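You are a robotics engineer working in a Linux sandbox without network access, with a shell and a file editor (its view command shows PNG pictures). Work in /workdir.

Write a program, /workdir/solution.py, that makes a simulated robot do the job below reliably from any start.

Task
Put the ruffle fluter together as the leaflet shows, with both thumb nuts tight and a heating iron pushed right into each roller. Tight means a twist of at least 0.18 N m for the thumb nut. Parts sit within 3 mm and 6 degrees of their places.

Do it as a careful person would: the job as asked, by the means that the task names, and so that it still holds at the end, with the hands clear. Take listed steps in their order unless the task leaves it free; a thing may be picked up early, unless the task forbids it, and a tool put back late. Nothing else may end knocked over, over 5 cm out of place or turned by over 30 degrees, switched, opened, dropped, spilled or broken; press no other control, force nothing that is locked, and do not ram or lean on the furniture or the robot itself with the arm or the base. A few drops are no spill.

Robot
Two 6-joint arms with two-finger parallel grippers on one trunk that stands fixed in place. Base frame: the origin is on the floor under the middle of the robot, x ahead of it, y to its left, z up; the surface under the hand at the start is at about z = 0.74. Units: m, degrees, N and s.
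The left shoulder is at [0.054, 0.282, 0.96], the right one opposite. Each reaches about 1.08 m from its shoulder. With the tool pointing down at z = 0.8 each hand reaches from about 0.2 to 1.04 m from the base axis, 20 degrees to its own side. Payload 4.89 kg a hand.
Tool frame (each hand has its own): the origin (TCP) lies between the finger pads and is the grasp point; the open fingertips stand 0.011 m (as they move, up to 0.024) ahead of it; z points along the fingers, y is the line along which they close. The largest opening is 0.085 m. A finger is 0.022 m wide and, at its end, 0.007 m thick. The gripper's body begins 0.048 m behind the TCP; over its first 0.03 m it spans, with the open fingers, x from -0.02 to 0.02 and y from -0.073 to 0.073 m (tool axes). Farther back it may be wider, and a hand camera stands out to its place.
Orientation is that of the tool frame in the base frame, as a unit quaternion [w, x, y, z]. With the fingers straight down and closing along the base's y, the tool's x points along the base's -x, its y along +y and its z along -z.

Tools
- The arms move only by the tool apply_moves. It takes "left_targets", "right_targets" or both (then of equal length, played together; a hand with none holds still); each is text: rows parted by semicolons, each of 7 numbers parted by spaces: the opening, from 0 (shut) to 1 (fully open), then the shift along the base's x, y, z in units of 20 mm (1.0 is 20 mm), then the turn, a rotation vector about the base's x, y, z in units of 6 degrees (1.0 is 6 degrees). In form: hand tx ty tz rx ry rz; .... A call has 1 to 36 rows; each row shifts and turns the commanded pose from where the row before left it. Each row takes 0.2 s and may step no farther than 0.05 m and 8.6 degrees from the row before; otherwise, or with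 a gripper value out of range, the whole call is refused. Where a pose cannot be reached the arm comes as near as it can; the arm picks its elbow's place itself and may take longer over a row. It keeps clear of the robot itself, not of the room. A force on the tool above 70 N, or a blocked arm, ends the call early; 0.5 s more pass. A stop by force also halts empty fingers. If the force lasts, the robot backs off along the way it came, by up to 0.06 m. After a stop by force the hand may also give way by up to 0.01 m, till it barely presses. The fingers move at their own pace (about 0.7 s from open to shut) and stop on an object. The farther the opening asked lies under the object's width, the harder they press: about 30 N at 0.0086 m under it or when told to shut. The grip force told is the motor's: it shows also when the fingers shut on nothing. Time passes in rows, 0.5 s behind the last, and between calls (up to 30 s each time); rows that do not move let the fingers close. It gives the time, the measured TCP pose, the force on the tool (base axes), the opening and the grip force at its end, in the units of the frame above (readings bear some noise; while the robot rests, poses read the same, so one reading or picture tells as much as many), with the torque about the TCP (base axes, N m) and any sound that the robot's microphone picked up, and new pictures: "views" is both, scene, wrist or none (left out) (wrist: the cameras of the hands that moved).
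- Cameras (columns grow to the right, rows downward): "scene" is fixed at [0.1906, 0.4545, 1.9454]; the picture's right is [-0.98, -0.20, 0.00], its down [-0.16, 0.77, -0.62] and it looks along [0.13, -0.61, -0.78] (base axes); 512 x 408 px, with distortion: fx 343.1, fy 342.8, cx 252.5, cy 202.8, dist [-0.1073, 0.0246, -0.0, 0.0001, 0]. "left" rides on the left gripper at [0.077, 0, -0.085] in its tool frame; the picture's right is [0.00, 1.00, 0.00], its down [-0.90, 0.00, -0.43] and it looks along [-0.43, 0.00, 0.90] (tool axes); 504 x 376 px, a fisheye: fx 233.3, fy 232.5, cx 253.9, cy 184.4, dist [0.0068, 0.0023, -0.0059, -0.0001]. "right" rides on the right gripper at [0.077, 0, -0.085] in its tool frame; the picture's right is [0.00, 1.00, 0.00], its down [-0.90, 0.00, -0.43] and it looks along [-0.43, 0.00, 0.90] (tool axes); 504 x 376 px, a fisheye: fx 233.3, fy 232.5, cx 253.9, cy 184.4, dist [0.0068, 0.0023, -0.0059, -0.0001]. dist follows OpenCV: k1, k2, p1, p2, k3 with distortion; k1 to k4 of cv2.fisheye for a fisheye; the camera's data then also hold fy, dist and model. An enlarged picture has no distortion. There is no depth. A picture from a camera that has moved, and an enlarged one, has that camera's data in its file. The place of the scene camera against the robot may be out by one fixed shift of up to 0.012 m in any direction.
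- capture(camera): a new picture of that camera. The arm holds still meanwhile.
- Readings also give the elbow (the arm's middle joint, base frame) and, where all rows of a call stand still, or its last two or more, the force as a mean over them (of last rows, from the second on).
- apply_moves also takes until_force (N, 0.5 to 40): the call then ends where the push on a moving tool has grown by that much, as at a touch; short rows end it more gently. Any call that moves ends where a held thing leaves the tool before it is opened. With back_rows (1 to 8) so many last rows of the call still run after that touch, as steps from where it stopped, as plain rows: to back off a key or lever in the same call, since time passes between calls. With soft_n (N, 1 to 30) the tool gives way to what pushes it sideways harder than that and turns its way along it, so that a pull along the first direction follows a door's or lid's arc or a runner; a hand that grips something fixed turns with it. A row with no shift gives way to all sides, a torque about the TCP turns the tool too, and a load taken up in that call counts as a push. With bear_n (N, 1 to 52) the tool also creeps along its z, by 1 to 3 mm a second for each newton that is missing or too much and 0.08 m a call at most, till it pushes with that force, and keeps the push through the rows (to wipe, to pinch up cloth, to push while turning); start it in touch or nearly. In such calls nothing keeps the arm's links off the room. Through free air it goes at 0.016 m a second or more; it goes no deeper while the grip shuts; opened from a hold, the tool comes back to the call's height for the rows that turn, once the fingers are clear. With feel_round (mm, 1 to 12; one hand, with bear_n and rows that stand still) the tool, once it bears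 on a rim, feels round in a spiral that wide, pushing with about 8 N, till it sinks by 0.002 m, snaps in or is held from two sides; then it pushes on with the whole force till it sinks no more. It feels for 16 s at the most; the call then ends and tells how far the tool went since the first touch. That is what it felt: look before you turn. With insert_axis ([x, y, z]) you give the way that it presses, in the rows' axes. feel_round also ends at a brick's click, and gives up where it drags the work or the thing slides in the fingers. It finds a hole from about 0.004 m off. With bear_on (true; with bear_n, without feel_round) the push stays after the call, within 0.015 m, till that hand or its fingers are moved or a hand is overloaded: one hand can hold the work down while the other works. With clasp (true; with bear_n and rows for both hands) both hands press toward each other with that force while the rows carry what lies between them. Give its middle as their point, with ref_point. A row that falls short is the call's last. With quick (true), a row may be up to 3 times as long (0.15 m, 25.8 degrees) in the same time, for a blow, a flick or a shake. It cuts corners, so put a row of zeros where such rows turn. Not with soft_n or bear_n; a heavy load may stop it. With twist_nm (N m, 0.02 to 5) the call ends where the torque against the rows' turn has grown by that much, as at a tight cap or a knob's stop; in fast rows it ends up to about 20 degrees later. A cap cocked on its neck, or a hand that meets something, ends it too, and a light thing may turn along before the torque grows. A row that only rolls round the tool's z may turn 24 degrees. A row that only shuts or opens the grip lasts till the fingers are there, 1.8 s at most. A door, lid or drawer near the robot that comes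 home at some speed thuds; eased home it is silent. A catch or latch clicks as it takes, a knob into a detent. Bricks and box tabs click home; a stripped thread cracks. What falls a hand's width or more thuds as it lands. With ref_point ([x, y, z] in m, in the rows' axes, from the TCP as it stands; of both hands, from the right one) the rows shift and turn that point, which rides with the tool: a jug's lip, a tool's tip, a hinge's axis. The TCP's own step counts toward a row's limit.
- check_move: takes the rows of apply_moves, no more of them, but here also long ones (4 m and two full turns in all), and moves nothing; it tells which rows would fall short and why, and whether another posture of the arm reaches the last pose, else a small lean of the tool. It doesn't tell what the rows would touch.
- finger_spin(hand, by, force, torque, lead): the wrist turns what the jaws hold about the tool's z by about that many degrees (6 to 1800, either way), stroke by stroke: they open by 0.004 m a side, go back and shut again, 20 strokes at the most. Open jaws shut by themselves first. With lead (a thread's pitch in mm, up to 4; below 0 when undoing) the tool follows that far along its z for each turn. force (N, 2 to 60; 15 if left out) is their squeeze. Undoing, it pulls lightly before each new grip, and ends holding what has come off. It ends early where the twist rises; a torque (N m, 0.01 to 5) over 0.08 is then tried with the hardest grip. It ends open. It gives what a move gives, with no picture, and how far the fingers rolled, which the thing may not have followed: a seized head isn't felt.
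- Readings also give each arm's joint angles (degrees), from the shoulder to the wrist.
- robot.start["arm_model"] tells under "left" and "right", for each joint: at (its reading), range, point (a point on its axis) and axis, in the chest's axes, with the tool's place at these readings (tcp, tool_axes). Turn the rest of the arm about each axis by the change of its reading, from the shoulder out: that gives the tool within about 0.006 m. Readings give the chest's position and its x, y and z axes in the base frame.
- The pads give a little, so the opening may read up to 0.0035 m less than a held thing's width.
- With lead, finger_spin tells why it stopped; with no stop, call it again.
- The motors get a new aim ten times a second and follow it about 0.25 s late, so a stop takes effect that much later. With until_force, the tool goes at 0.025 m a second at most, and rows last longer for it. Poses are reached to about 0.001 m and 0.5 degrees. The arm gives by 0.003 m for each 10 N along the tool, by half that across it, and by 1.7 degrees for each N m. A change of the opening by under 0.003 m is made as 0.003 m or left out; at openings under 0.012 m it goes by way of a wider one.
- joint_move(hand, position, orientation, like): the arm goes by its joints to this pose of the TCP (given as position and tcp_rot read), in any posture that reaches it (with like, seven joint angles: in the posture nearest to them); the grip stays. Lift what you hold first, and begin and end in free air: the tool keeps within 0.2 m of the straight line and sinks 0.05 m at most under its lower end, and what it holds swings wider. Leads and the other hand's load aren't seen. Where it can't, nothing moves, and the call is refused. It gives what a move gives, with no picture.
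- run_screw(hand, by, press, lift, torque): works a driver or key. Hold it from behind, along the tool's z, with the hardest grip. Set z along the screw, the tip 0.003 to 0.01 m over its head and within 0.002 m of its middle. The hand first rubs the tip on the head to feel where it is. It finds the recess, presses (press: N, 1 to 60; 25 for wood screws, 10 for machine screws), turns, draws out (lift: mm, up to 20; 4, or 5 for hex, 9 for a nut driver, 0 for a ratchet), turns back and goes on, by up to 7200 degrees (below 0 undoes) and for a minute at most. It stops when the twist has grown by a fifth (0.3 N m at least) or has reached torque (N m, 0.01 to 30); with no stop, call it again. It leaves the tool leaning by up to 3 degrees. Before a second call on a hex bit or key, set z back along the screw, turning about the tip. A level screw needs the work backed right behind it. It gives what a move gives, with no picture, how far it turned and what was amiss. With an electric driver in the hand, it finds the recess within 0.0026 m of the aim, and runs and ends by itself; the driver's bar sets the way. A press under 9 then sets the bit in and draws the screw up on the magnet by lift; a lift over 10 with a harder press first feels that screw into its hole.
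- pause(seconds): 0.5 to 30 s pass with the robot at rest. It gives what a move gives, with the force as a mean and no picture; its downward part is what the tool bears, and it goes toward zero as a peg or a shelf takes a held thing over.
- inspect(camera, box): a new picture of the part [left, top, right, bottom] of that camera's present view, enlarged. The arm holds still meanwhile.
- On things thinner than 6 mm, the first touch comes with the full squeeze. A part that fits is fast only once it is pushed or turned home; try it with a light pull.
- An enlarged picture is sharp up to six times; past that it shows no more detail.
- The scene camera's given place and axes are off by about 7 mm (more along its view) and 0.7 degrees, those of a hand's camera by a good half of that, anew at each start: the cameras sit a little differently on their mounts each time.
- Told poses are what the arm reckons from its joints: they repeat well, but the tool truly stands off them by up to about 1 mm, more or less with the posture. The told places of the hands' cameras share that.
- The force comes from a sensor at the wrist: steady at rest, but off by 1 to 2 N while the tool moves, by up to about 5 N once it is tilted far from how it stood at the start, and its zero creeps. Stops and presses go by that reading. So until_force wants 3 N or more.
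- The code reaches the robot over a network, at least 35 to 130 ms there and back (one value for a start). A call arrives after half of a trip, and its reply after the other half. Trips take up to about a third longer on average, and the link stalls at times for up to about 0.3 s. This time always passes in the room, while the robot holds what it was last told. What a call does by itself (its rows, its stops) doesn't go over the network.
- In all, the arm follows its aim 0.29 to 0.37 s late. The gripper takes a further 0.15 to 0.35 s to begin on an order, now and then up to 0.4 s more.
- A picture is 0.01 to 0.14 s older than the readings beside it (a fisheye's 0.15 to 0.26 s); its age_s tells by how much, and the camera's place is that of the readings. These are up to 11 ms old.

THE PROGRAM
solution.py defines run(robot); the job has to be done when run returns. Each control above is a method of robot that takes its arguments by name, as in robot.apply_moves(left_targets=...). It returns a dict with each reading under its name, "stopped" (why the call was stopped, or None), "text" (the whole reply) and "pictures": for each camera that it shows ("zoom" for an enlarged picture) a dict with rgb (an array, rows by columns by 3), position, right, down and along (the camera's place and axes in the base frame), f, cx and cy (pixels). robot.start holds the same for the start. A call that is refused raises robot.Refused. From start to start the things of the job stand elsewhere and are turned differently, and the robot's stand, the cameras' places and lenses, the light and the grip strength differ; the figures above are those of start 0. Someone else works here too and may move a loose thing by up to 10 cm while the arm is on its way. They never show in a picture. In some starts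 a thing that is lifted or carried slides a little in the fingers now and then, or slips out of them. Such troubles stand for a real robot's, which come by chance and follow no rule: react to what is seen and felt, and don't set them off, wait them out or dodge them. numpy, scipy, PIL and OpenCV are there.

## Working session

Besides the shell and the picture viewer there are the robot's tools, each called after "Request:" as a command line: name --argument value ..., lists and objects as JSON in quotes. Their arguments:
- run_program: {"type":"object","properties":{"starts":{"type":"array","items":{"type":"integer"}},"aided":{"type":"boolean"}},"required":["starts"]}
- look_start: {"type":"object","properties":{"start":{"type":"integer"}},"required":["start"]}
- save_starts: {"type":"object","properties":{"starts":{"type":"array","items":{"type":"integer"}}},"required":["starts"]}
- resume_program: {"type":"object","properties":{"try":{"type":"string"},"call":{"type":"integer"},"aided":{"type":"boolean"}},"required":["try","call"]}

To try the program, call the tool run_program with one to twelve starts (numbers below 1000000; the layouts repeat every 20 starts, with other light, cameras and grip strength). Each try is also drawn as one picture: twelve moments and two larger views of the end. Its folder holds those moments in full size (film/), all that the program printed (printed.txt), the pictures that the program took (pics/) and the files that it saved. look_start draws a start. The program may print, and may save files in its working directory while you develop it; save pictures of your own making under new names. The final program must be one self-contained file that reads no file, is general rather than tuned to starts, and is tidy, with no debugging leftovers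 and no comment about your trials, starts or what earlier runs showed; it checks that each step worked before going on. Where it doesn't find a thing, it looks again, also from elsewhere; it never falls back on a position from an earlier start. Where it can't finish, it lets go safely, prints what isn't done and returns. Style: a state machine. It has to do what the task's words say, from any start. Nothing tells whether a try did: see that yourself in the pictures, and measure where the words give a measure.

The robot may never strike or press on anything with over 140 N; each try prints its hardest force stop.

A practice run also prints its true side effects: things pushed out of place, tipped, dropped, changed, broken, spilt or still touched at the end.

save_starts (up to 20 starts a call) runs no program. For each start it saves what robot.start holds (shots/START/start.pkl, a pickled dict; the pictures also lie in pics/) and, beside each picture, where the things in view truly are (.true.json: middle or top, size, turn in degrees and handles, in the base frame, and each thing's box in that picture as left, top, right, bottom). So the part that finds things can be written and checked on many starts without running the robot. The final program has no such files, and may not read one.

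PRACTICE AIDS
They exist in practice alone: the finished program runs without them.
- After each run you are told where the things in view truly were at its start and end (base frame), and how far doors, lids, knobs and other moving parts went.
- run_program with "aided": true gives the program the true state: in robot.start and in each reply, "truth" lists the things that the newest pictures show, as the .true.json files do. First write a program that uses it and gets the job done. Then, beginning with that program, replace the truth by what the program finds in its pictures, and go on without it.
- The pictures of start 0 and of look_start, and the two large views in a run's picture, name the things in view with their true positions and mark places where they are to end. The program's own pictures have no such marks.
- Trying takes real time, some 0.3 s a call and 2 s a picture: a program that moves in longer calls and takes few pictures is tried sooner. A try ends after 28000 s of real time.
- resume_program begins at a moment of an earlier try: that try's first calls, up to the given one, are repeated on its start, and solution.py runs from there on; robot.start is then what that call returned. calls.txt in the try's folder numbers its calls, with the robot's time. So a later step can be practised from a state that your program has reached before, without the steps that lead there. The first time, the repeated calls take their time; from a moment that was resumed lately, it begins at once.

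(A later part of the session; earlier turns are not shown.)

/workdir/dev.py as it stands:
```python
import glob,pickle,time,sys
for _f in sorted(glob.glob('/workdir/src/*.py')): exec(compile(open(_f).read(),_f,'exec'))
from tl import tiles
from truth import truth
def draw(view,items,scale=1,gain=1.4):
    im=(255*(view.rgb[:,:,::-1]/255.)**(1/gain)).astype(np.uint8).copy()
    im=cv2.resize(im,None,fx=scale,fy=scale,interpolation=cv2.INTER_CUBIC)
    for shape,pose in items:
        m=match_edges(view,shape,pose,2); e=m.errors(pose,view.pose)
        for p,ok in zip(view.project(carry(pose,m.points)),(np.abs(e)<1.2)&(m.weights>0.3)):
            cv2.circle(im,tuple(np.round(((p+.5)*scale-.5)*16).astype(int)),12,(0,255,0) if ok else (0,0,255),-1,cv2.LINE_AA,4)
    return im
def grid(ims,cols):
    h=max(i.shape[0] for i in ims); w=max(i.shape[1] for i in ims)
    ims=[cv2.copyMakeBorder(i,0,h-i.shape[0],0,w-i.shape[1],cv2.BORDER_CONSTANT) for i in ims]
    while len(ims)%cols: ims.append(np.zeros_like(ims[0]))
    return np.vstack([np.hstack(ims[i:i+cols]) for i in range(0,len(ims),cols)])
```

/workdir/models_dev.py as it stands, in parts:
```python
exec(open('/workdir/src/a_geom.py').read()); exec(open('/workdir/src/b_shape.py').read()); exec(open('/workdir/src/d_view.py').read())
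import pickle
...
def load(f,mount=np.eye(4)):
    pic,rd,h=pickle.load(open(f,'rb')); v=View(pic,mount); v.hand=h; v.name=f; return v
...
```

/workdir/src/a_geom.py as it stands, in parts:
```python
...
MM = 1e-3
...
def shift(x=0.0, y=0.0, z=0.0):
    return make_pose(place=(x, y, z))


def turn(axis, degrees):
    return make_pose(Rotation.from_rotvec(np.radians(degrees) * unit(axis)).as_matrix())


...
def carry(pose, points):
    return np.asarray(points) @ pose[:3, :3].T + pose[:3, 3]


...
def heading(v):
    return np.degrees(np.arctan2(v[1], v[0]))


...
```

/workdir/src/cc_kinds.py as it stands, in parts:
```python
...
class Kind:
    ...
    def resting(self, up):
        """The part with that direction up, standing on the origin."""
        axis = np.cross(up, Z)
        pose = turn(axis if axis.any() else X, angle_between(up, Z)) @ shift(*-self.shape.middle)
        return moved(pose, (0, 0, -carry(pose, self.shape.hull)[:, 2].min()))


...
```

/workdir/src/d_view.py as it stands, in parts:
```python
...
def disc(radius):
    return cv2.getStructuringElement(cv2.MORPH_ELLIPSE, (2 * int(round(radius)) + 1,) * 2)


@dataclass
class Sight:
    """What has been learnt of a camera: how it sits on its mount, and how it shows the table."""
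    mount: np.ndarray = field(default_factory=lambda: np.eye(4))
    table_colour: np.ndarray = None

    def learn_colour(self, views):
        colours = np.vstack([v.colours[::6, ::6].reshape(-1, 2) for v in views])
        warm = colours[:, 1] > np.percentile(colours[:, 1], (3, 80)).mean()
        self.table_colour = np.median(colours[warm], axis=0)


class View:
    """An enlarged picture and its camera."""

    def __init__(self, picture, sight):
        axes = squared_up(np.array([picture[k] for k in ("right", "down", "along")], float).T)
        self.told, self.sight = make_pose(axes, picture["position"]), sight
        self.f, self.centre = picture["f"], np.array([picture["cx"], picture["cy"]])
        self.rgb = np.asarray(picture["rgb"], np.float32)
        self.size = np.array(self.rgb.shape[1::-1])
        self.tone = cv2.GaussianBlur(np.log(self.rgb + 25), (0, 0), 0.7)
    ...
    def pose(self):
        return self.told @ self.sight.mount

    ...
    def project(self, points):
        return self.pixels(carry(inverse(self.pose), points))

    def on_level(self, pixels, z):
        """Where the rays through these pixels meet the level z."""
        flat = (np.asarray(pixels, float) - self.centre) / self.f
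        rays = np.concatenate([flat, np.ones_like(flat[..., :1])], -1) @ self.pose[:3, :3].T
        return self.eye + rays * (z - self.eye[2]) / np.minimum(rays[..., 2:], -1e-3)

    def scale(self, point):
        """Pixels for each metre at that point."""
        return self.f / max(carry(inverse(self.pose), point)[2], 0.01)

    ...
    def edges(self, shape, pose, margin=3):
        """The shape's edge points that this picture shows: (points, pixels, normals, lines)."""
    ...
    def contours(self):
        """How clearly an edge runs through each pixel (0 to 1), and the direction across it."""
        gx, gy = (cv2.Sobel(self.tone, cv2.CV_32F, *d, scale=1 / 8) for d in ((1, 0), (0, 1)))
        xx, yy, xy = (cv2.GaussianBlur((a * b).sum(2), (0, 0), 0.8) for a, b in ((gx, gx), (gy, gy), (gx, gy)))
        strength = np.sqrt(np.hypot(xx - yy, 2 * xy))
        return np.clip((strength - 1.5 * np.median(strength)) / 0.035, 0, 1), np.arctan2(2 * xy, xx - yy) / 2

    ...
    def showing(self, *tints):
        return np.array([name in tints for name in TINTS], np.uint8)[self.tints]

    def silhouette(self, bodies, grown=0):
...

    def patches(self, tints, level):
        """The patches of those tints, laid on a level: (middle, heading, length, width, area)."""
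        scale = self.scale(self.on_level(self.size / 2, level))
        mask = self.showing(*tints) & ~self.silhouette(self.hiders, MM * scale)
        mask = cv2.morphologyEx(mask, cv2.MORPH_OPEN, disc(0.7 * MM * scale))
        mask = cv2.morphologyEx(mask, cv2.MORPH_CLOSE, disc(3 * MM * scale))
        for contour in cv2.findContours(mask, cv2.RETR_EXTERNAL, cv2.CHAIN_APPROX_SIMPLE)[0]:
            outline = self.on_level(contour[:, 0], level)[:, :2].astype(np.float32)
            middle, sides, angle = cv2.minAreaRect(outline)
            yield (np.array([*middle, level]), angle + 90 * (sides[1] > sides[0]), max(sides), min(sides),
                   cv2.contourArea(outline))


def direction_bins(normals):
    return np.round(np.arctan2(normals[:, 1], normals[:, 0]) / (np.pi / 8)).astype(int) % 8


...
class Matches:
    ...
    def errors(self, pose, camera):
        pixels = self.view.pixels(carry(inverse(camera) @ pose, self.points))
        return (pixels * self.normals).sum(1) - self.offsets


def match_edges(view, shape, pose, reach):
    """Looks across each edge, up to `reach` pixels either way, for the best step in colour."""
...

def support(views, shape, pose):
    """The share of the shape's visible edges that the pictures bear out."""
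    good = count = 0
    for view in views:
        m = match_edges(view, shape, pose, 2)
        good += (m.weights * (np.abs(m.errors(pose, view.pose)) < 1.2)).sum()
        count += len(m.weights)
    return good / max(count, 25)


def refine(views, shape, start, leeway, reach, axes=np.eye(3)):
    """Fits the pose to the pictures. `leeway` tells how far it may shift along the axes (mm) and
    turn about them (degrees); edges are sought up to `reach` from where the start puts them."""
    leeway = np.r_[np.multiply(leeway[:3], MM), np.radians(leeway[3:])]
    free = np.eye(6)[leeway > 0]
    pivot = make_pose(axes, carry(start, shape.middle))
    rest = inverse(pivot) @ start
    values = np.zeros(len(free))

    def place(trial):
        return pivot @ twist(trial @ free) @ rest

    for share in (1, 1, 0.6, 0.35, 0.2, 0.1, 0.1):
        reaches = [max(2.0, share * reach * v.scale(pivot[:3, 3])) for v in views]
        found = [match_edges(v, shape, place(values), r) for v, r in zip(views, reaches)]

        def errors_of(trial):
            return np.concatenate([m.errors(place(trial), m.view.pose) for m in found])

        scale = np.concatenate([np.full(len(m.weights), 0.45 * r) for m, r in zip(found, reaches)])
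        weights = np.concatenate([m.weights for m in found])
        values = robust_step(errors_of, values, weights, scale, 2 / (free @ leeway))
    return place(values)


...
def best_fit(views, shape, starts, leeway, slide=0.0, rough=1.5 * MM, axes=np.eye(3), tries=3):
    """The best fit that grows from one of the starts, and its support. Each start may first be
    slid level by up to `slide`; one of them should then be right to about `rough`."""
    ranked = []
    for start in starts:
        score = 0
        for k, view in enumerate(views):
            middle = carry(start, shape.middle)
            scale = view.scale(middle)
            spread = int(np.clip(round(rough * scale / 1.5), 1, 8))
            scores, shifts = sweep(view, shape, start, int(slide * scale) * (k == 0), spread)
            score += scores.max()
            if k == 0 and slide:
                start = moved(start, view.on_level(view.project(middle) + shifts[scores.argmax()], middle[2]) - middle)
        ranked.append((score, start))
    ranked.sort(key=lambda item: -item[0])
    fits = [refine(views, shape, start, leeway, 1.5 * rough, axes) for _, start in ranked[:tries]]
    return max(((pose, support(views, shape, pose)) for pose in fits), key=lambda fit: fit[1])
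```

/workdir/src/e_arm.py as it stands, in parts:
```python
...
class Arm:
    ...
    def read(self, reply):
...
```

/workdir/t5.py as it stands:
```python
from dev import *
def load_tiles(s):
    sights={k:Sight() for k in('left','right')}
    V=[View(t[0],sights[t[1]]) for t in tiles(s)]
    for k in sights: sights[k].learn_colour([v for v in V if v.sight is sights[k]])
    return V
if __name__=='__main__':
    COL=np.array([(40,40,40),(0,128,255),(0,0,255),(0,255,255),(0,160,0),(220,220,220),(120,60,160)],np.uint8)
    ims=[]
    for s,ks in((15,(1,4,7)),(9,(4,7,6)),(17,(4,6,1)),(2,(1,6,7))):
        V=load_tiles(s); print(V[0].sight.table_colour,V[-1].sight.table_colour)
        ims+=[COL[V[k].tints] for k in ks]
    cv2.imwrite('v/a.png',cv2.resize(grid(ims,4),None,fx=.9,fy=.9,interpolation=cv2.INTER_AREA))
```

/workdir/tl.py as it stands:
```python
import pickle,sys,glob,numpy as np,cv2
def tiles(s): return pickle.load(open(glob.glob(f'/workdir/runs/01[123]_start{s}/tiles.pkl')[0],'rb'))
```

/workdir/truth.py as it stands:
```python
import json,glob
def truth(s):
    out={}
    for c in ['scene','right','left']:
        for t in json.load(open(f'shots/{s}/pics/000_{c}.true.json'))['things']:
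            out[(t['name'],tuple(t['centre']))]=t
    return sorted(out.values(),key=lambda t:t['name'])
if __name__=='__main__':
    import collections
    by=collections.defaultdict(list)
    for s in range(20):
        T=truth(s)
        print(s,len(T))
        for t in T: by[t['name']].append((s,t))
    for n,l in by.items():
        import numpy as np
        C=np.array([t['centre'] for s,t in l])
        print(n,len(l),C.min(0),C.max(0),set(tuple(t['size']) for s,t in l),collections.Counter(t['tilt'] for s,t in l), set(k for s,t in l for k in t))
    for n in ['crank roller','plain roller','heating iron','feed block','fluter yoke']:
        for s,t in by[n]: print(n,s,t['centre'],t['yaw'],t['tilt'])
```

View /workdir/v/a.png

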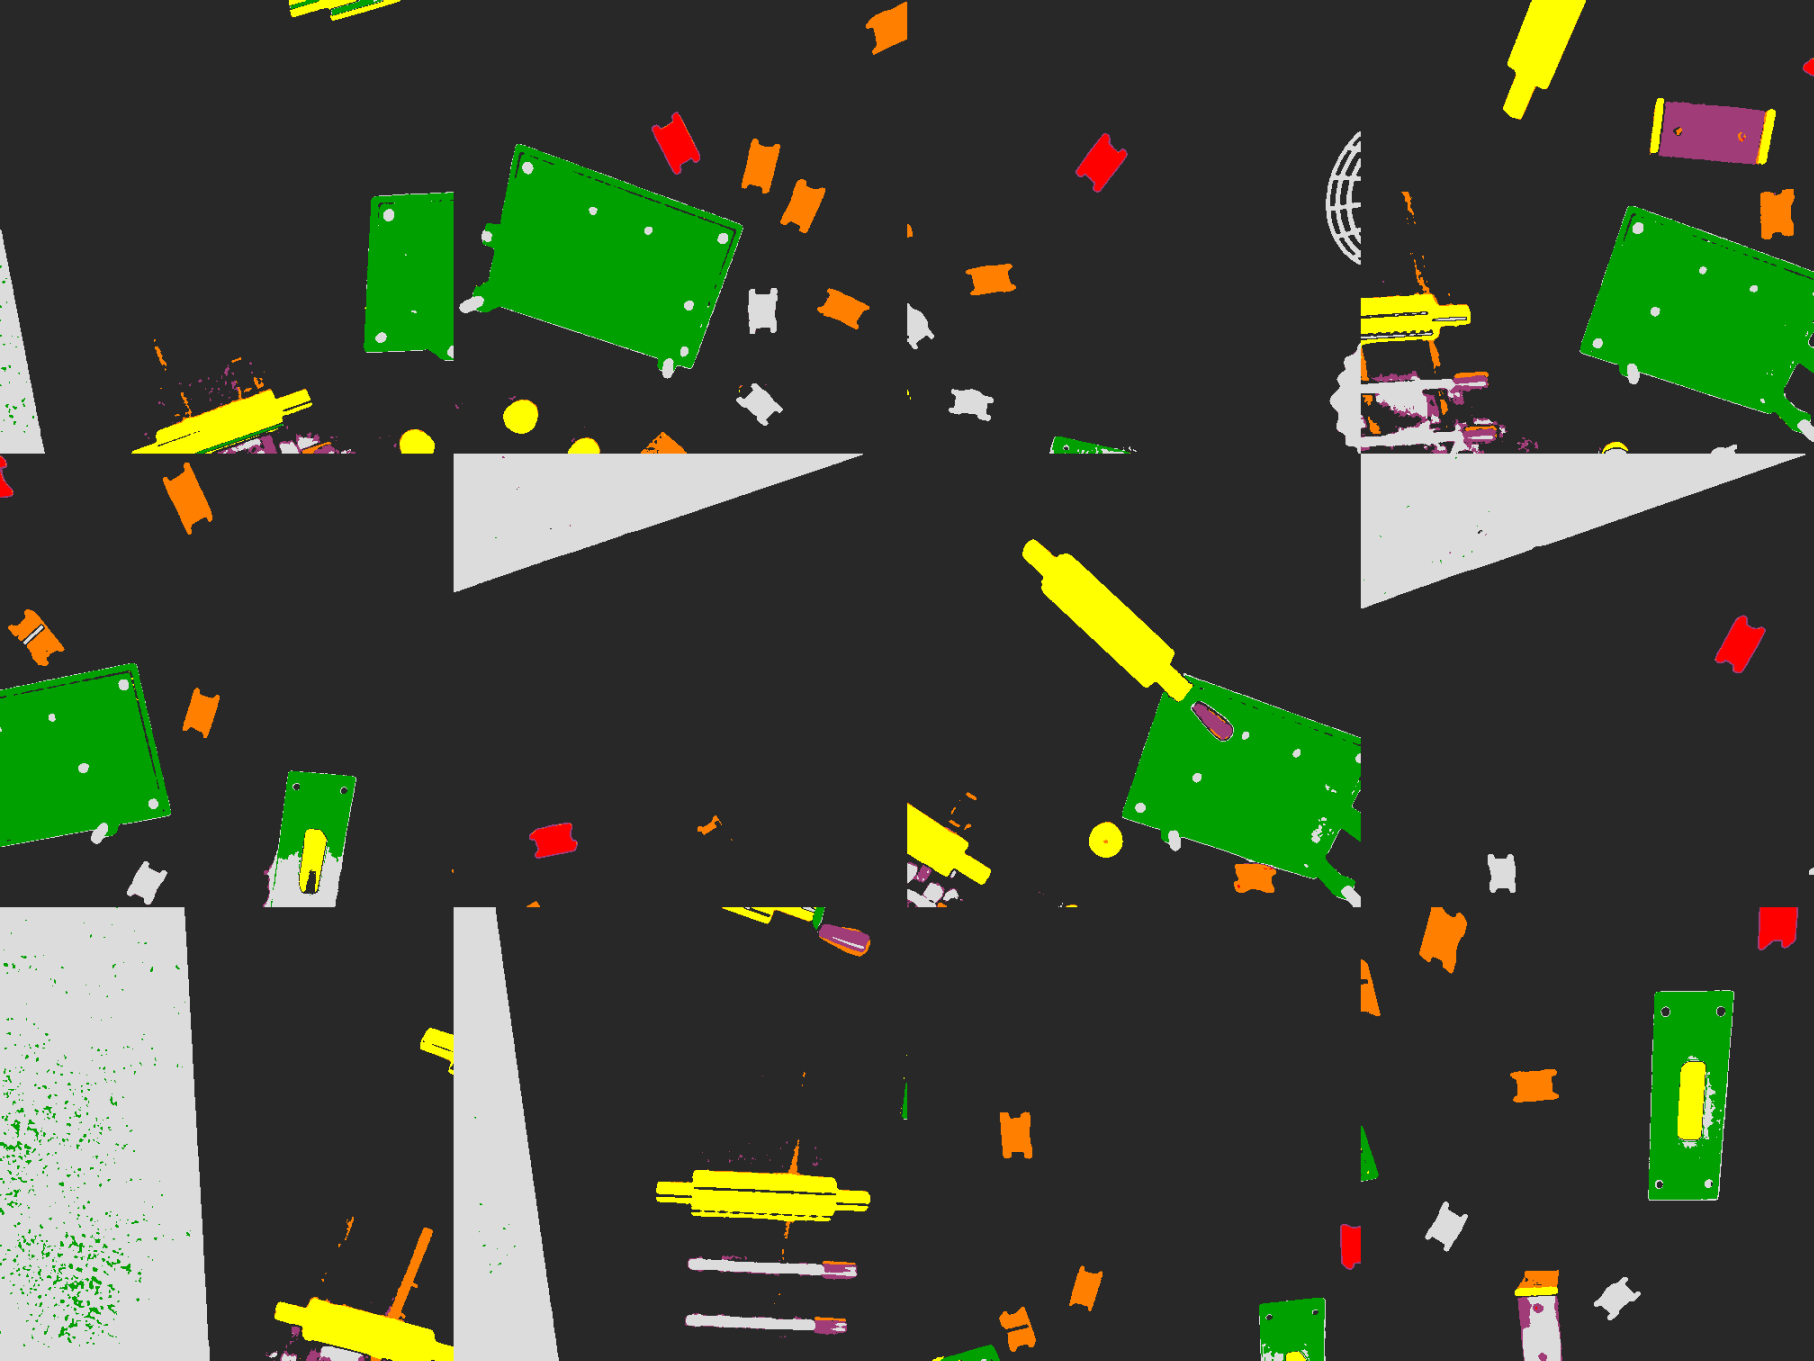

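```bash
cd /workdir; python3 - <<'E'
p='/workdir/src/d_view.py'; s=open(p).read()
a=s.index('def support'); b=s.index('def refine')
s=s[:a]+'''@dataclass
class Fit:
    pose: np.ndarray
    share: float    # of the shape's visible edges, the share that the pictures bear out
    merit: float    # the edge points borne out, less those that are not


def judge(views, shape, pose):
    good = count = 0
    for view in views:
        m = match_edges(view, shape, pose, 2)
        good += (m.weights * (np.abs(m.errors(pose, view.pose)) < 1.2)).sum()
        count += len(m.weights)
    return Fit(pose, good / max(count, 25), 2 * good - count)


def best(fits):
    return max(fits, key=lambda fit: fit.merit)


'''+s[b:]
a=s.index('    fits = [refine(views, shape, start, leeway, 1.5')
s=s[:a]+'''    return best(judge(views, shape, refine(views, shape, start, leeway, 1.5 * rough, axes))
                for _, start in ranked[:tries])


'''
s=s.replace('''The best fit that grows from one of the starts, and its support. Each start may first be
    slid level by up to `slide`; one of them should then be right to about `rough`.''','''The best fit that grows from one of the starts. Each may first be slid level by up to
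    `slide`; one of them should then be right to about `rough`.''')
open(p,'w').write(s)
E
cat > src/f_scene.py <<'E'
# ---------------------------------------------------------------- what is on the table

LYING = (3, 3, 0.5, 0.3, 0.3, 6)    # leeway of a thing that lies flat on a known level
ANYHOW = (4, 4, 8, 8, 8, 8)


@dataclass(eq=False)
class Thing:
    kind: Kind
    pose: np.ndarray
    share: float = 1.0
    merit: float = 0.0

    @property
    def body(self):
        return self.kind.shape, self.pose

    @property
    def middle(self):
        return carry(self.pose, self.kind.shape.middle)


def lying_on(kind, up, level, middle, yaw):
    return shift(middle[0], middle[1], level) @ turn(Z, yaw) @ kind.resting(up)


def search(view, kind, level, ups, worth=lambda middle, length: True):
    """Fits the kind, lying on that level, to each patch of its colour and about its size."""
    shape = kind.shape
    narrow, wide, long = np.sort(shape.size)
    slender, rough = long > 2 * wide, max(1.5 * MM, shape.radius / 25)
    for middle, direction, length, width, area in view.patches(kind.tints, level + shape.size[2] / 2):
        if not (0.45 * long < length < 2 * long and area > 0.25 * narrow * wide and worth(middle, length)):
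            continue
        if slender and length > 1.8 * width:
            yaws = direction + np.array([0, -3, 3, 180, 177, 183])
        else:
            yaws = np.arange(0, 360, 360 if kind is NUT and len(ups) == 1 else np.degrees(2.2 * rough / shape.radius))
        slide = abs(length - long) / 2 + 0.25 * wide
        fit = best(best_fit([view], shape, [lying_on(kind, up, level, middle, yaw) for yaw in yaws],
                            LYING, slide, rough) for up in ups)
        yield Thing(kind, fit.pose, fit.share, fit.merit)


E
cat > t6.py <<'E'
from t5 import *
NAMES={'half bearing':HALF,'double bearing':DOUBLE,'rubber buffer':BUFFER,'plain roller':PLAIN,'crank roller':PLAIN,'heating iron':IRON,'fluter yoke':YOKE,'feed block':FEED,'thumb nut':NUT}
import collections
good=collections.defaultdict(list); bad=collections.defaultdict(list); tm=collections.Counter(); FRS={}
for s in map(int,sys.argv[1:]):
    V=load_tiles(s); T=truth(s); t0=time.time()
    fr=max((t for v in V for t in search(v,FRAME,.74,[Z])),key=lambda t:t.merit); tm['frame']+=time.time()-t0
    print(s,'frame',np.round(fr.pose[:2,3],3),round(heading(fr.pose[:3,0]),1),round(fr.share,2))
    for v in V: v.hiders=[fr.body]
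    for kind,level in((PLAIN,.76),(YOKE,.74),(FEED,.74),(IRON,.767),(NUT,.74),(HALF,.74),(DOUBLE,.74),(BUFFER,.74)):
        t0=time.time(); C=[t for v in V for t in search(v,kind,level,kind.ups[:kind.usual])]; tm[kind.name]+=time.time()-t0
        used=set()
        for t in T:
            if NAMES[t['name']] is kind:
                near=[c for c in C if np.linalg.norm((c.middle-t['centre'])[:2])<(0.035 if t['name']=='crank roller' else .013)]; used|=set(map(id,near))
                if not near: print('  MISS',s,t['name'],t['centre']); continue
                c=max(near,key=lambda c:c.merit); good[kind.name].append((round(c.share,2),s))
                dy=(heading(c.pose[:3,0])-t['yaw']+90)%180-90
                if kind is not NUT and (abs(dy)>3 or (kind is HALF and (c.pose[2,2]<0)!=(t['tilt']>90))): print('  ODD',s,t['name'],t['centre'],round(dy,1),round(c.pose[2,2],1),t['tilt'],round(c.share,2))
        bad[kind.name]+=[(round(c.share,2),s,tuple(np.round(c.middle[:2],2).tolist())) for c in C if id(c) not in used]
for k in good: print(k,[(float(a),b) for a,b in sorted(good[k])[:4]],'| false',[(float(a),b,c) for a,b,c in sorted(bad[k])[::-1][:5]],len(bad[k]))
print({k:round(v,1) for k,v in tm.items()})
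E
export OMP_NUM_THREADS=1 OPENBLAS_NUM_THREADS=1; (python3 t6.py 0 1 2 3 4 5 6 7 8 9 > /tmp/a.txt 2>&1 & python3 t6.py 10 11 12 13 14 15 16 17 18 19 > /tmp/b.txt 2>&1; wait); cat /tmp/a.txt /tmp/b.txt
```

```text
0 frame [ 0.6   -0.072] -89.7 0.86
1 frame [0.649 0.025] -89.9 0.94
  ODD 1 crank roller [0.497, -0.057, 0.755] -3.4 1.0 9 0.7
2 frame [ 0.596 -0.066] -90.0 0.92
3 frame [ 0.647 -0.072] -90.2 0.6
4 frame [0.749 0.026] -90.0 0.91
5 frame [ 0.596 -0.073] -90.4 0.89
6 frame [ 0.701 -0.077] -90.1 0.62
7 frame [ 0.647 -0.119] -90.5 0.84
8 frame [0.753 0.035] -90.4 0.91
9 frame [0.695 0.03 ] -90.1 0.91
  ODD 9 crank roller [0.512, -0.132, 0.755] 3.1 1.0 9 0.63
plain roller [(0.5699999928474426, 6), (0.6000000238418579, 0), (0.6299999952316284, 9), (0.6899999976158142, 2)] | false [(0.6899999976158142, 8, (0.85, -0.19)), (0.4699999988079071, 9, (0.78, -0.2)), (0.46000000834465027, 1, (0.48, -0.01))] 3
yoke [(0.8500000238418579, 0), (0.8899999856948853, 6), (0.9100000262260437, 9), (0.9300000071525574, 4)] | false [(0.7400000095367432, 5, (0.86, -0.18)), (0.7300000190734863, 5, (0.87, -0.22)), (0.6899999976158142, 3, (0.68, -0.25)), (0.6800000071525574, 4, (0.74, 0.09)), (0.6800000071525574, 3, (0.92, -0.2))] 132
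feed block [(0.8299999833106995, 3), (0.8600000143051147, 6), (0.8799999952316284, 0), (0.8799999952316284, 1)] | false [(0.7900000214576721, 3, (0.25, 0.13)), (0.7699999809265137, 2, (0.77, -0.28)), (0.75, 0, (0.77, -0.34)), (0.7300000190734863, 4, (0.89, -0.21)), (0.7300000190734863, 3, (0.78, -0.31))] 182
heating iron [(0.6499999761581421, 6), (0.6700000166893005, 6), (0.6800000071525574, 1), (0.6899999976158142, 8)] | false [(0.8600000143051147, 4, (1.03, 0.61)), (0.8600000143051147, 4, (0.69, -0.12)), (0.8600000143051147, 2, (0.5, -0.28)), (0.8500000238418579, 7, (0.53, -0.33)), (0.8500000238418579, 1, (0.49, -0.07))] 109
thumb nut [(0.6200000047683716, 9), (0.6399999856948853, 8), (0.6800000071525574, 6), (0.7099999785423279, 5)] | false [(0.8100000023841858, 3, (1.1, -0.21)), (0.7799999713897705, 4, (1.05, 0.09)), (0.7599999904632568, 3, (0.93, -0.0)), (0.7599999904632568, 1, (0.84, 0.33)), (0.7400000095367432, 9, (0.97, 0.17))] 123
half bearing [(0.8600000143051147, 3), (0.8600000143051147, 4), (0.8700000047683716, 0), (0.8700000047683716, 7)] | false [(0.800000011920929, 4, (0.83, 0.33)), (0.75, 5, (1.0, 0.16)), (0.7300000190734863, 2, (0.75, 0.12)), (0.7300000190734863, 2, (0.72, -0.23)), (0.7200000286102295, 7, (0.52, -0.12))] 40
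double bearing [(0.7900000214576721, 0), (0.8199999928474426, 5), (0.8399999737739563, 0), (0.8600000143051147, 2)] | false [(0.7099999785423279, 9, (0.61, -0.04)), (0.6600000262260437, 2, (0.94, -0.14)), (0.6299999952316284, 9, (0.87, -0.2)), (0.6299999952316284, 8, (0.76, 0.51)), (0.6100000143051147, 8, (0.83, -0.16))] 31
rubber buffer [(0.8799999952316284, 7), (0.8999999761581421, 9), (0.9100000262260437, 2), (0.9100000262260437, 4)] | false [(0.7400000095367432, 7, (1.09, -0.06)), (0.6899999976158142, 5, (1.0, 0.03)), (0.6899999976158142, 2, (0.97, -0.02)), (0.6899999976158142, 1, (1.07, 0.05)), (0.6700000166893005, 2, (1.02, 0.08))] 17
{'frame': 29.9, 'plain roller': 6.5, 'yoke': 26.4, 'feed block': 42.2, 'heating iron': 13.4, 'thumb nut': 8.5, 'half bearing': 29.3, 'double bearing': 9.0, 'rubber buffer': 6.7}
10 frame [0.653 0.025] -89.9 0.88
11 frame [ 0.75  -0.114] -90.0 0.78
12 frame [0.7   0.033] -90.3 0.9
13 frame [ 0.749 -0.073] -90.4 0.65
  ODD 13 crank roller [0.538, -0.174, 0.755] 6.1 1.0 9 0.77
14 frame [ 0.751 -0.063] -90.3 0.69
15 frame [ 0.702 -0.118] -90.0 0.9
16 frame [ 0.747 -0.021] -89.7 0.86
  MISS 16 feed block [0.937, 0.07, 0.767]
17 frame [0.702 0.031] -89.7 0.91
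  MISS 17 feed block [0.88, 0.195, 0.767]
18 frame [0.604 0.077] -89.5 0.81
19 frame [ 0.65  -0.072] -89.8 0.67
  ODD 19 crank roller [0.56, -0.269, 0.755] 3.1 1.0 9 0.82
plain roller [(0.6299999952316284, 14), (0.6800000071525574, 18), (0.7200000286102295, 10), (0.7300000190734863, 11)] | false [(0.5699999928474426, 12, (0.76, -0.19)), (0.47999998927116394, 12, (0.8, -0.19))] 2
yoke [(0.7400000095367432, 12), (0.75, 18), (0.8199999928474426, 17), (0.9100000262260437, 13)] | false [(0.7799999713897705, 17, (0.84, -0.18)), (0.7200000286102295, 15, (0.83, -0.31)), (0.6800000071525574, 19, (0.92, -0.21)), (0.6800000071525574, 15, (0.97, -0.24)), (0.6800000071525574, 12, (0.75, -0.2))] 117
feed block [(0.6499999761581421, 13), (0.6800000071525574, 18), (0.6899999976158142, 15), (0.800000011920929, 12)] | false [(0.8899999856948853, 18, (0.85, 0.2)), (0.7599999904632568, 12, (0.78, -0.18)), (0.7300000190734863, 19, (0.6, 0.41)), (0.7200000286102295, 19, (0.22, -0.04)), (0.699999988079071, 12, (0.82, 0.53))] 176
heating iron [(0.5799999833106995, 16), (0.5899999737739563, 11), (0.5899999737739563, 14), (0.6100000143051147, 13)] | false [(0.8600000143051147, 14, (0.64, -0.29)), (0.8600000143051147, 12, (0.99, 0.25)), (0.8299999833106995, 12, (0.78, -0.2)), (0.7900000214576721, 14, (0.98, -0.27)), (0.7799999713897705, 18, (0.46, -0.11))] 110
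thumb nut [(0.5899999737739563, 12), (0.6100000143051147, 14), (0.6399999856948853, 13), (0.6700000166893005, 14)] | false [(0.8700000047683716, 11, (1.03, -0.11)), (0.7699999809265137, 12, (0.99, 0.09)), (0.75, 15, (0.98, -0.07)), (0.7300000190734863, 13, (1.04, -0.1)), (0.7200000286102295, 18, (1.01, -0.01))] 108
half bearing [(0.8399999737739563, 19), (0.8500000238418579, 12), (0.8600000143051147, 18), (0.8700000047683716, 17)] | false [(0.800000011920929, 15, (0.77, -0.3)), (0.7699999809265137, 12, (0.78, -0.03)), (0.7599999904632568, 19, (0.83, 0.19)), (0.7300000190734863, 15, (0.83, -0.04)), (0.7099999785423279, 18, (0.77, 0.25))] 37
double bearing [(0.8100000023841858, 16), (0.8299999833106995, 18), (0.8700000047683716, 14), (0.8799999952316284, 10)] | false [(0.8700000047683716, 15, (0.83, -0.26)), (0.8199999928474426, 16, (0.62, -0.16)), (0.7099999785423279, 18, (0.8, -0.2)), (0.7099999785423279, 15, (0.61, 0.56)), (0.6800000071525574, 11, (0.75, 0.38))] 32
rubber buffer [(0.8199999928474426, 15), (0.8799999952316284, 11), (0.9100000262260437, 16), (0.9200000166893005, 10)] | false [(0.6700000166893005, 19, (1.03, -0.06)), (0.550000011920929, 19, (1.03, 0.09)), (0.5099999904632568, 18, (1.01, 0.07)), (0.47999998927116394, 19, (1.05, 0.05))] 4
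{'frame': 36.3, 'plain roller': 6.5, 'yoke': 22.2, 'feed block': 37.4, 'heating iron': 12.9, 'thumb nut': 6.7, 'half bearing': 24.1, 'double bearing': 9.0, 'rubber buffer': 5.1}
```

```bash
cd /workdir; python3 - <<'E'
p='/workdir/src/d_view.py'; s=open(p).read()
a=s.index('    def patches'); b=s.index('def direction_bins')
s=s[:a]+'''    def patches(self, tints, level, longest):
        """The patches of those tints on open table, laid on a level: (middle, heading, length, width).
        A patch that is too long is cut up along its edges."""
        mm = MM * self.scale(self.on_level(self.size / 2, level))
        known = self.silhouette(self.hiders, mm)
        table = cv2.morphologyEx(self.showing("table"), cv2.MORPH_OPEN, disc(5 * mm)) | known
        near_table = cv2.distanceTransform(1 - table, cv2.DIST_L2, 3) < 45 * mm
        mask = cv2.morphologyEx(self.showing(*tints) & ~known, cv2.MORPH_OPEN, disc(0.7 * mm))
        mask = cv2.morphologyEx(mask, cv2.MORPH_CLOSE, disc(3 * mm))
        for _ in range(2):
            too_long = np.zeros_like(mask)
            for contour in cv2.findContours(mask, cv2.RETR_EXTERNAL, cv2.CHAIN_APPROX_SIMPLE)[0]:
                outline = self.on_level(contour[:, 0], level)[:, :2].astype(np.float32)
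                middle, sides, angle = cv2.minAreaRect(outline)
                if max(sides) > longest:
                    cv2.drawContours(too_long, [contour], 0, 1, -1)
                elif near_table[contour[:, 0, 1], contour[:, 0, 0]].all():
                    yield np.array([*middle, level]), angle + 90 * (sides[1] > sides[0]), max(sides), min(sides)
            mask = cv2.morphologyEx(too_long & mask & (self.contours[0] < 0.5), cv2.MORPH_OPEN, disc(0.7 * mm))

    def stands_out(self, body, tints):
        """How much more of the body's silhouette shows those tints than of the band round it."""
        mm = MM * self.scale(carry(body[1], body[0].middle))
        coloured, unhidden = self.showing(*tints), self.silhouette(self.hiders) == 0
        inner = self.silhouette([body])
        band = cv2.dilate(inner, disc(5 * mm)) > cv2.dilate(inner, disc(1.5 * mm))
        inside, around = coloured[inner > 0], coloured[band & unhidden]
        return inside.sum() / max(inside.size, 1) - around.sum() / max(around.size, 1)


'''+s[b:]
s=s.replace('''        good += (m.weights * (np.abs(m.errors(pose, view.pose)) < 1.2)).sum()
''','''        columns, rows = np.round(view.project(carry(pose, m.points))).astype(int).T
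        askew = view.contours[1][rows, columns] - np.arctan2(m.normals[:, 1], m.normals[:, 0])
        good += m.weights @ ((np.abs(m.errors(pose, view.pose)) < 1.2) & (np.abs(np.sin(askew)) < 0.42))
''')
s=s.replace("return Fit(pose, good / max(count, 25), 2 * good - count)","return Fit(pose, float(good / max(count, 25)), float(2 * good - count))")
open(p,'w').write(s)
p='/workdir/src/f_scene.py'; s=open(p).read()
a=s.index('def search')
s=s[:a]+'''def search(view, kind, level, ups):
    """Fits the kind, lying on that level, to each patch of its colour and about its size."""
    shape = kind.shape
    narrow, wide, long = np.sort(shape.size)
    slender, rough = long > 2 * wide, max(1.5 * MM, shape.radius / 25)
    for middle, direction, length, width in view.patches(kind.tints, level + shape.size[2] / 2, 2 * long):
        if length < 0.45 * long or width < 0.3 * narrow:
            continue
        if slender and length > 1.8 * width:
            yaws = direction + np.array([0, -3, 3, 180, 177, 183])
        else:
            yaws = np.arange(0, 360, 360 if kind is NUT and len(ups) == 1 else np.degrees(2.2 * rough / shape.radius))
        slide = abs(length - long) / 2 + 0.25 * wide
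        fit = best(best_fit([view], shape, [lying_on(kind, up, level, middle, yaw) for yaw in yaws],
                            LYING, slide, rough) for up in ups)
        t = Thing(kind, fit.pose, fit.share, fit.merit); t.out=view.stands_out(t.body,kind.tints)
        yield t


'''
open(p,'w').write(s)
s=open('t6.py').read()
s=s.replace("good[kind.name].append((round(c.share,2),s))","good[kind.name].append((c.share,c.out,s))").replace("(round(c.share,2),s,tuple(np.round(c.middle[:2],2).tolist()))","(c.share,c.out,s,*c.middle[:2])")
s=s[:s.index('for k in good')]+'''pickle.dump((dict(good),dict(bad)),open(f'/tmp/gb{sys.argv[1]}.pkl','wb'))
print({k:round(v,1) for k,v in tm.items()})
'''
s=s.replace("    print(s,'frame'","    if fr.share<.6: print(s,'frame'")
open('t6.py','w').write(s)
E
cat > t7.py <<'E'
from dev import *
G=[pickle.load(open(f'/tmp/gb{k}.pkl','rb')) for k in(0,10)]; ims=[]
for k in G[0][0]:
    im=np.zeros((330,330,3),np.uint8)
    for g in np.arange(0,1.01,.2): cv2.line(im,(int(g*300),0),(int(g*300),330),(60,60,60)); cv2.line(im,(0,int(300-g*280)),(330,int(300-g*280)),(60,60,60))
    for j,col in((1,(0,0,255)),(0,(0,255,0))):
        for g in G:
            for r in g[j].get(k,[]): cv2.circle(im,(int(r[0]*300),int(300-max(r[1],-.1)*280)),2,col,-1)
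    cv2.putText(im,k,(5,15),0,.5,(255,255,255)); ims.append(im)
    print(k,[np.round(r,2).tolist() for r in sorted(sum((g[1].get(k,[]) for g in G),[]),key=lambda r:-r[0]*r[1])[:3]])
cv2.imwrite('v/a.png',grid(ims,4))
E
export OMP_NUM_THREADS=1 OPENBLAS_NUM_THREADS=1; (python3 t6.py 0 1 2 3 4 5 6 7 8 9 > /tmp/a.txt 2>&1 & python3 t6.py 10 11 12 13 14 15 16 17 18 19 > /tmp/b.txt 2>&1; wait); cat /tmp/a.txt /tmp/b.txt; python3 t7.py
```

```text
  ODD 1 crank roller [0.497, -0.057, 0.755] -3.4 1.0 9 0.54
3 frame [ 0.647 -0.072] -90.2 0.48
6 frame [ 0.701 -0.077] -90.1 0.53
  ODD 9 crank roller [0.512, -0.132, 0.755] 3.1 1.0 9 0.47
{'frame': 32.4, 'plain roller': 6.6, 'yoke': 19.3, 'feed block': 59.4, 'heating iron': 18.6, 'thumb nut': 8.9, 'half bearing': 32.8, 'double bearing': 38.1, 'rubber buffer': 7.1}
  ODD 11 heating iron [0.889, -0.297, 0.774] 3.7 1.0 15 0.47
13 frame [ 0.749 -0.073] -90.4 0.52
14 frame [ 0.751 -0.063] -90.2 0.59
19 frame [ 0.65  -0.072] -89.8 0.55
  ODD 19 crank roller [0.56, -0.269, 0.755] 3.1 1.0 9 0.7
{'frame': 39.6, 'plain roller': 7.2, 'yoke': 15.9, 'feed block': 58.0, 'heating iron': 17.2, 'thumb nut': 6.9, 'half bearing': 26.8, 'double bearing': 38.9, 'rubber buffer': 6.1}
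plain roller [[0.44, 0.49, 8.0, 0.85, -0.19], [0.33, 0.31, 1.0, 0.49, -0.0], [0.35, 0.24, 12.0, 0.8, -0.19]]
yoke [[0.58, 0.9, 1.0, 0.86, 0.33], [0.72, 0.43, 4.0, 0.77, 0.05], [0.46, 0.66, 16.0, 0.63, -0.14]]
feed block [[0.74, 0.59, 18.0, 0.85, 0.2], [0.72, 0.59, 3.0, 0.25, 0.13], [0.59, 0.63, 12.0, 0.3, -0.17]]
heating iron [[0.76, 0.79, 2.0, 0.83, -0.14], [0.73, 0.81, 12.0, 0.99, 0.25], [0.7, 0.76, 7.0, 0.27, -0.38]]
thumb nut [[0.43, 0.68, 17.0, 0.76, 0.25], [0.46, 0.54, 17.0, 0.59, -0.16], [0.37, 0.61, 6.0, 0.88, 0.27]]
half bearing [[0.5, 0.7, 4.0, 0.79, 0.35], [0.53, 0.67, 19.0, 0.83, 0.19], [0.46, 0.73, 12.0, 0.77, -0.04]]
double bearing [[0.42, 0.64, 3.0, 0.8, -0.08], [0.37, 0.71, 7.0, 0.79, 0.32], [0.4, 0.63, 4.0, 0.81, 0.33]]
rubber buffer [[0.24, 0.14, 10.0, 1.05, 0.17], [0.35, 0.08, 9.0, 1.08, 0.25], [0.36, 0.06, 7.0, 1.05, -0.04]]
```

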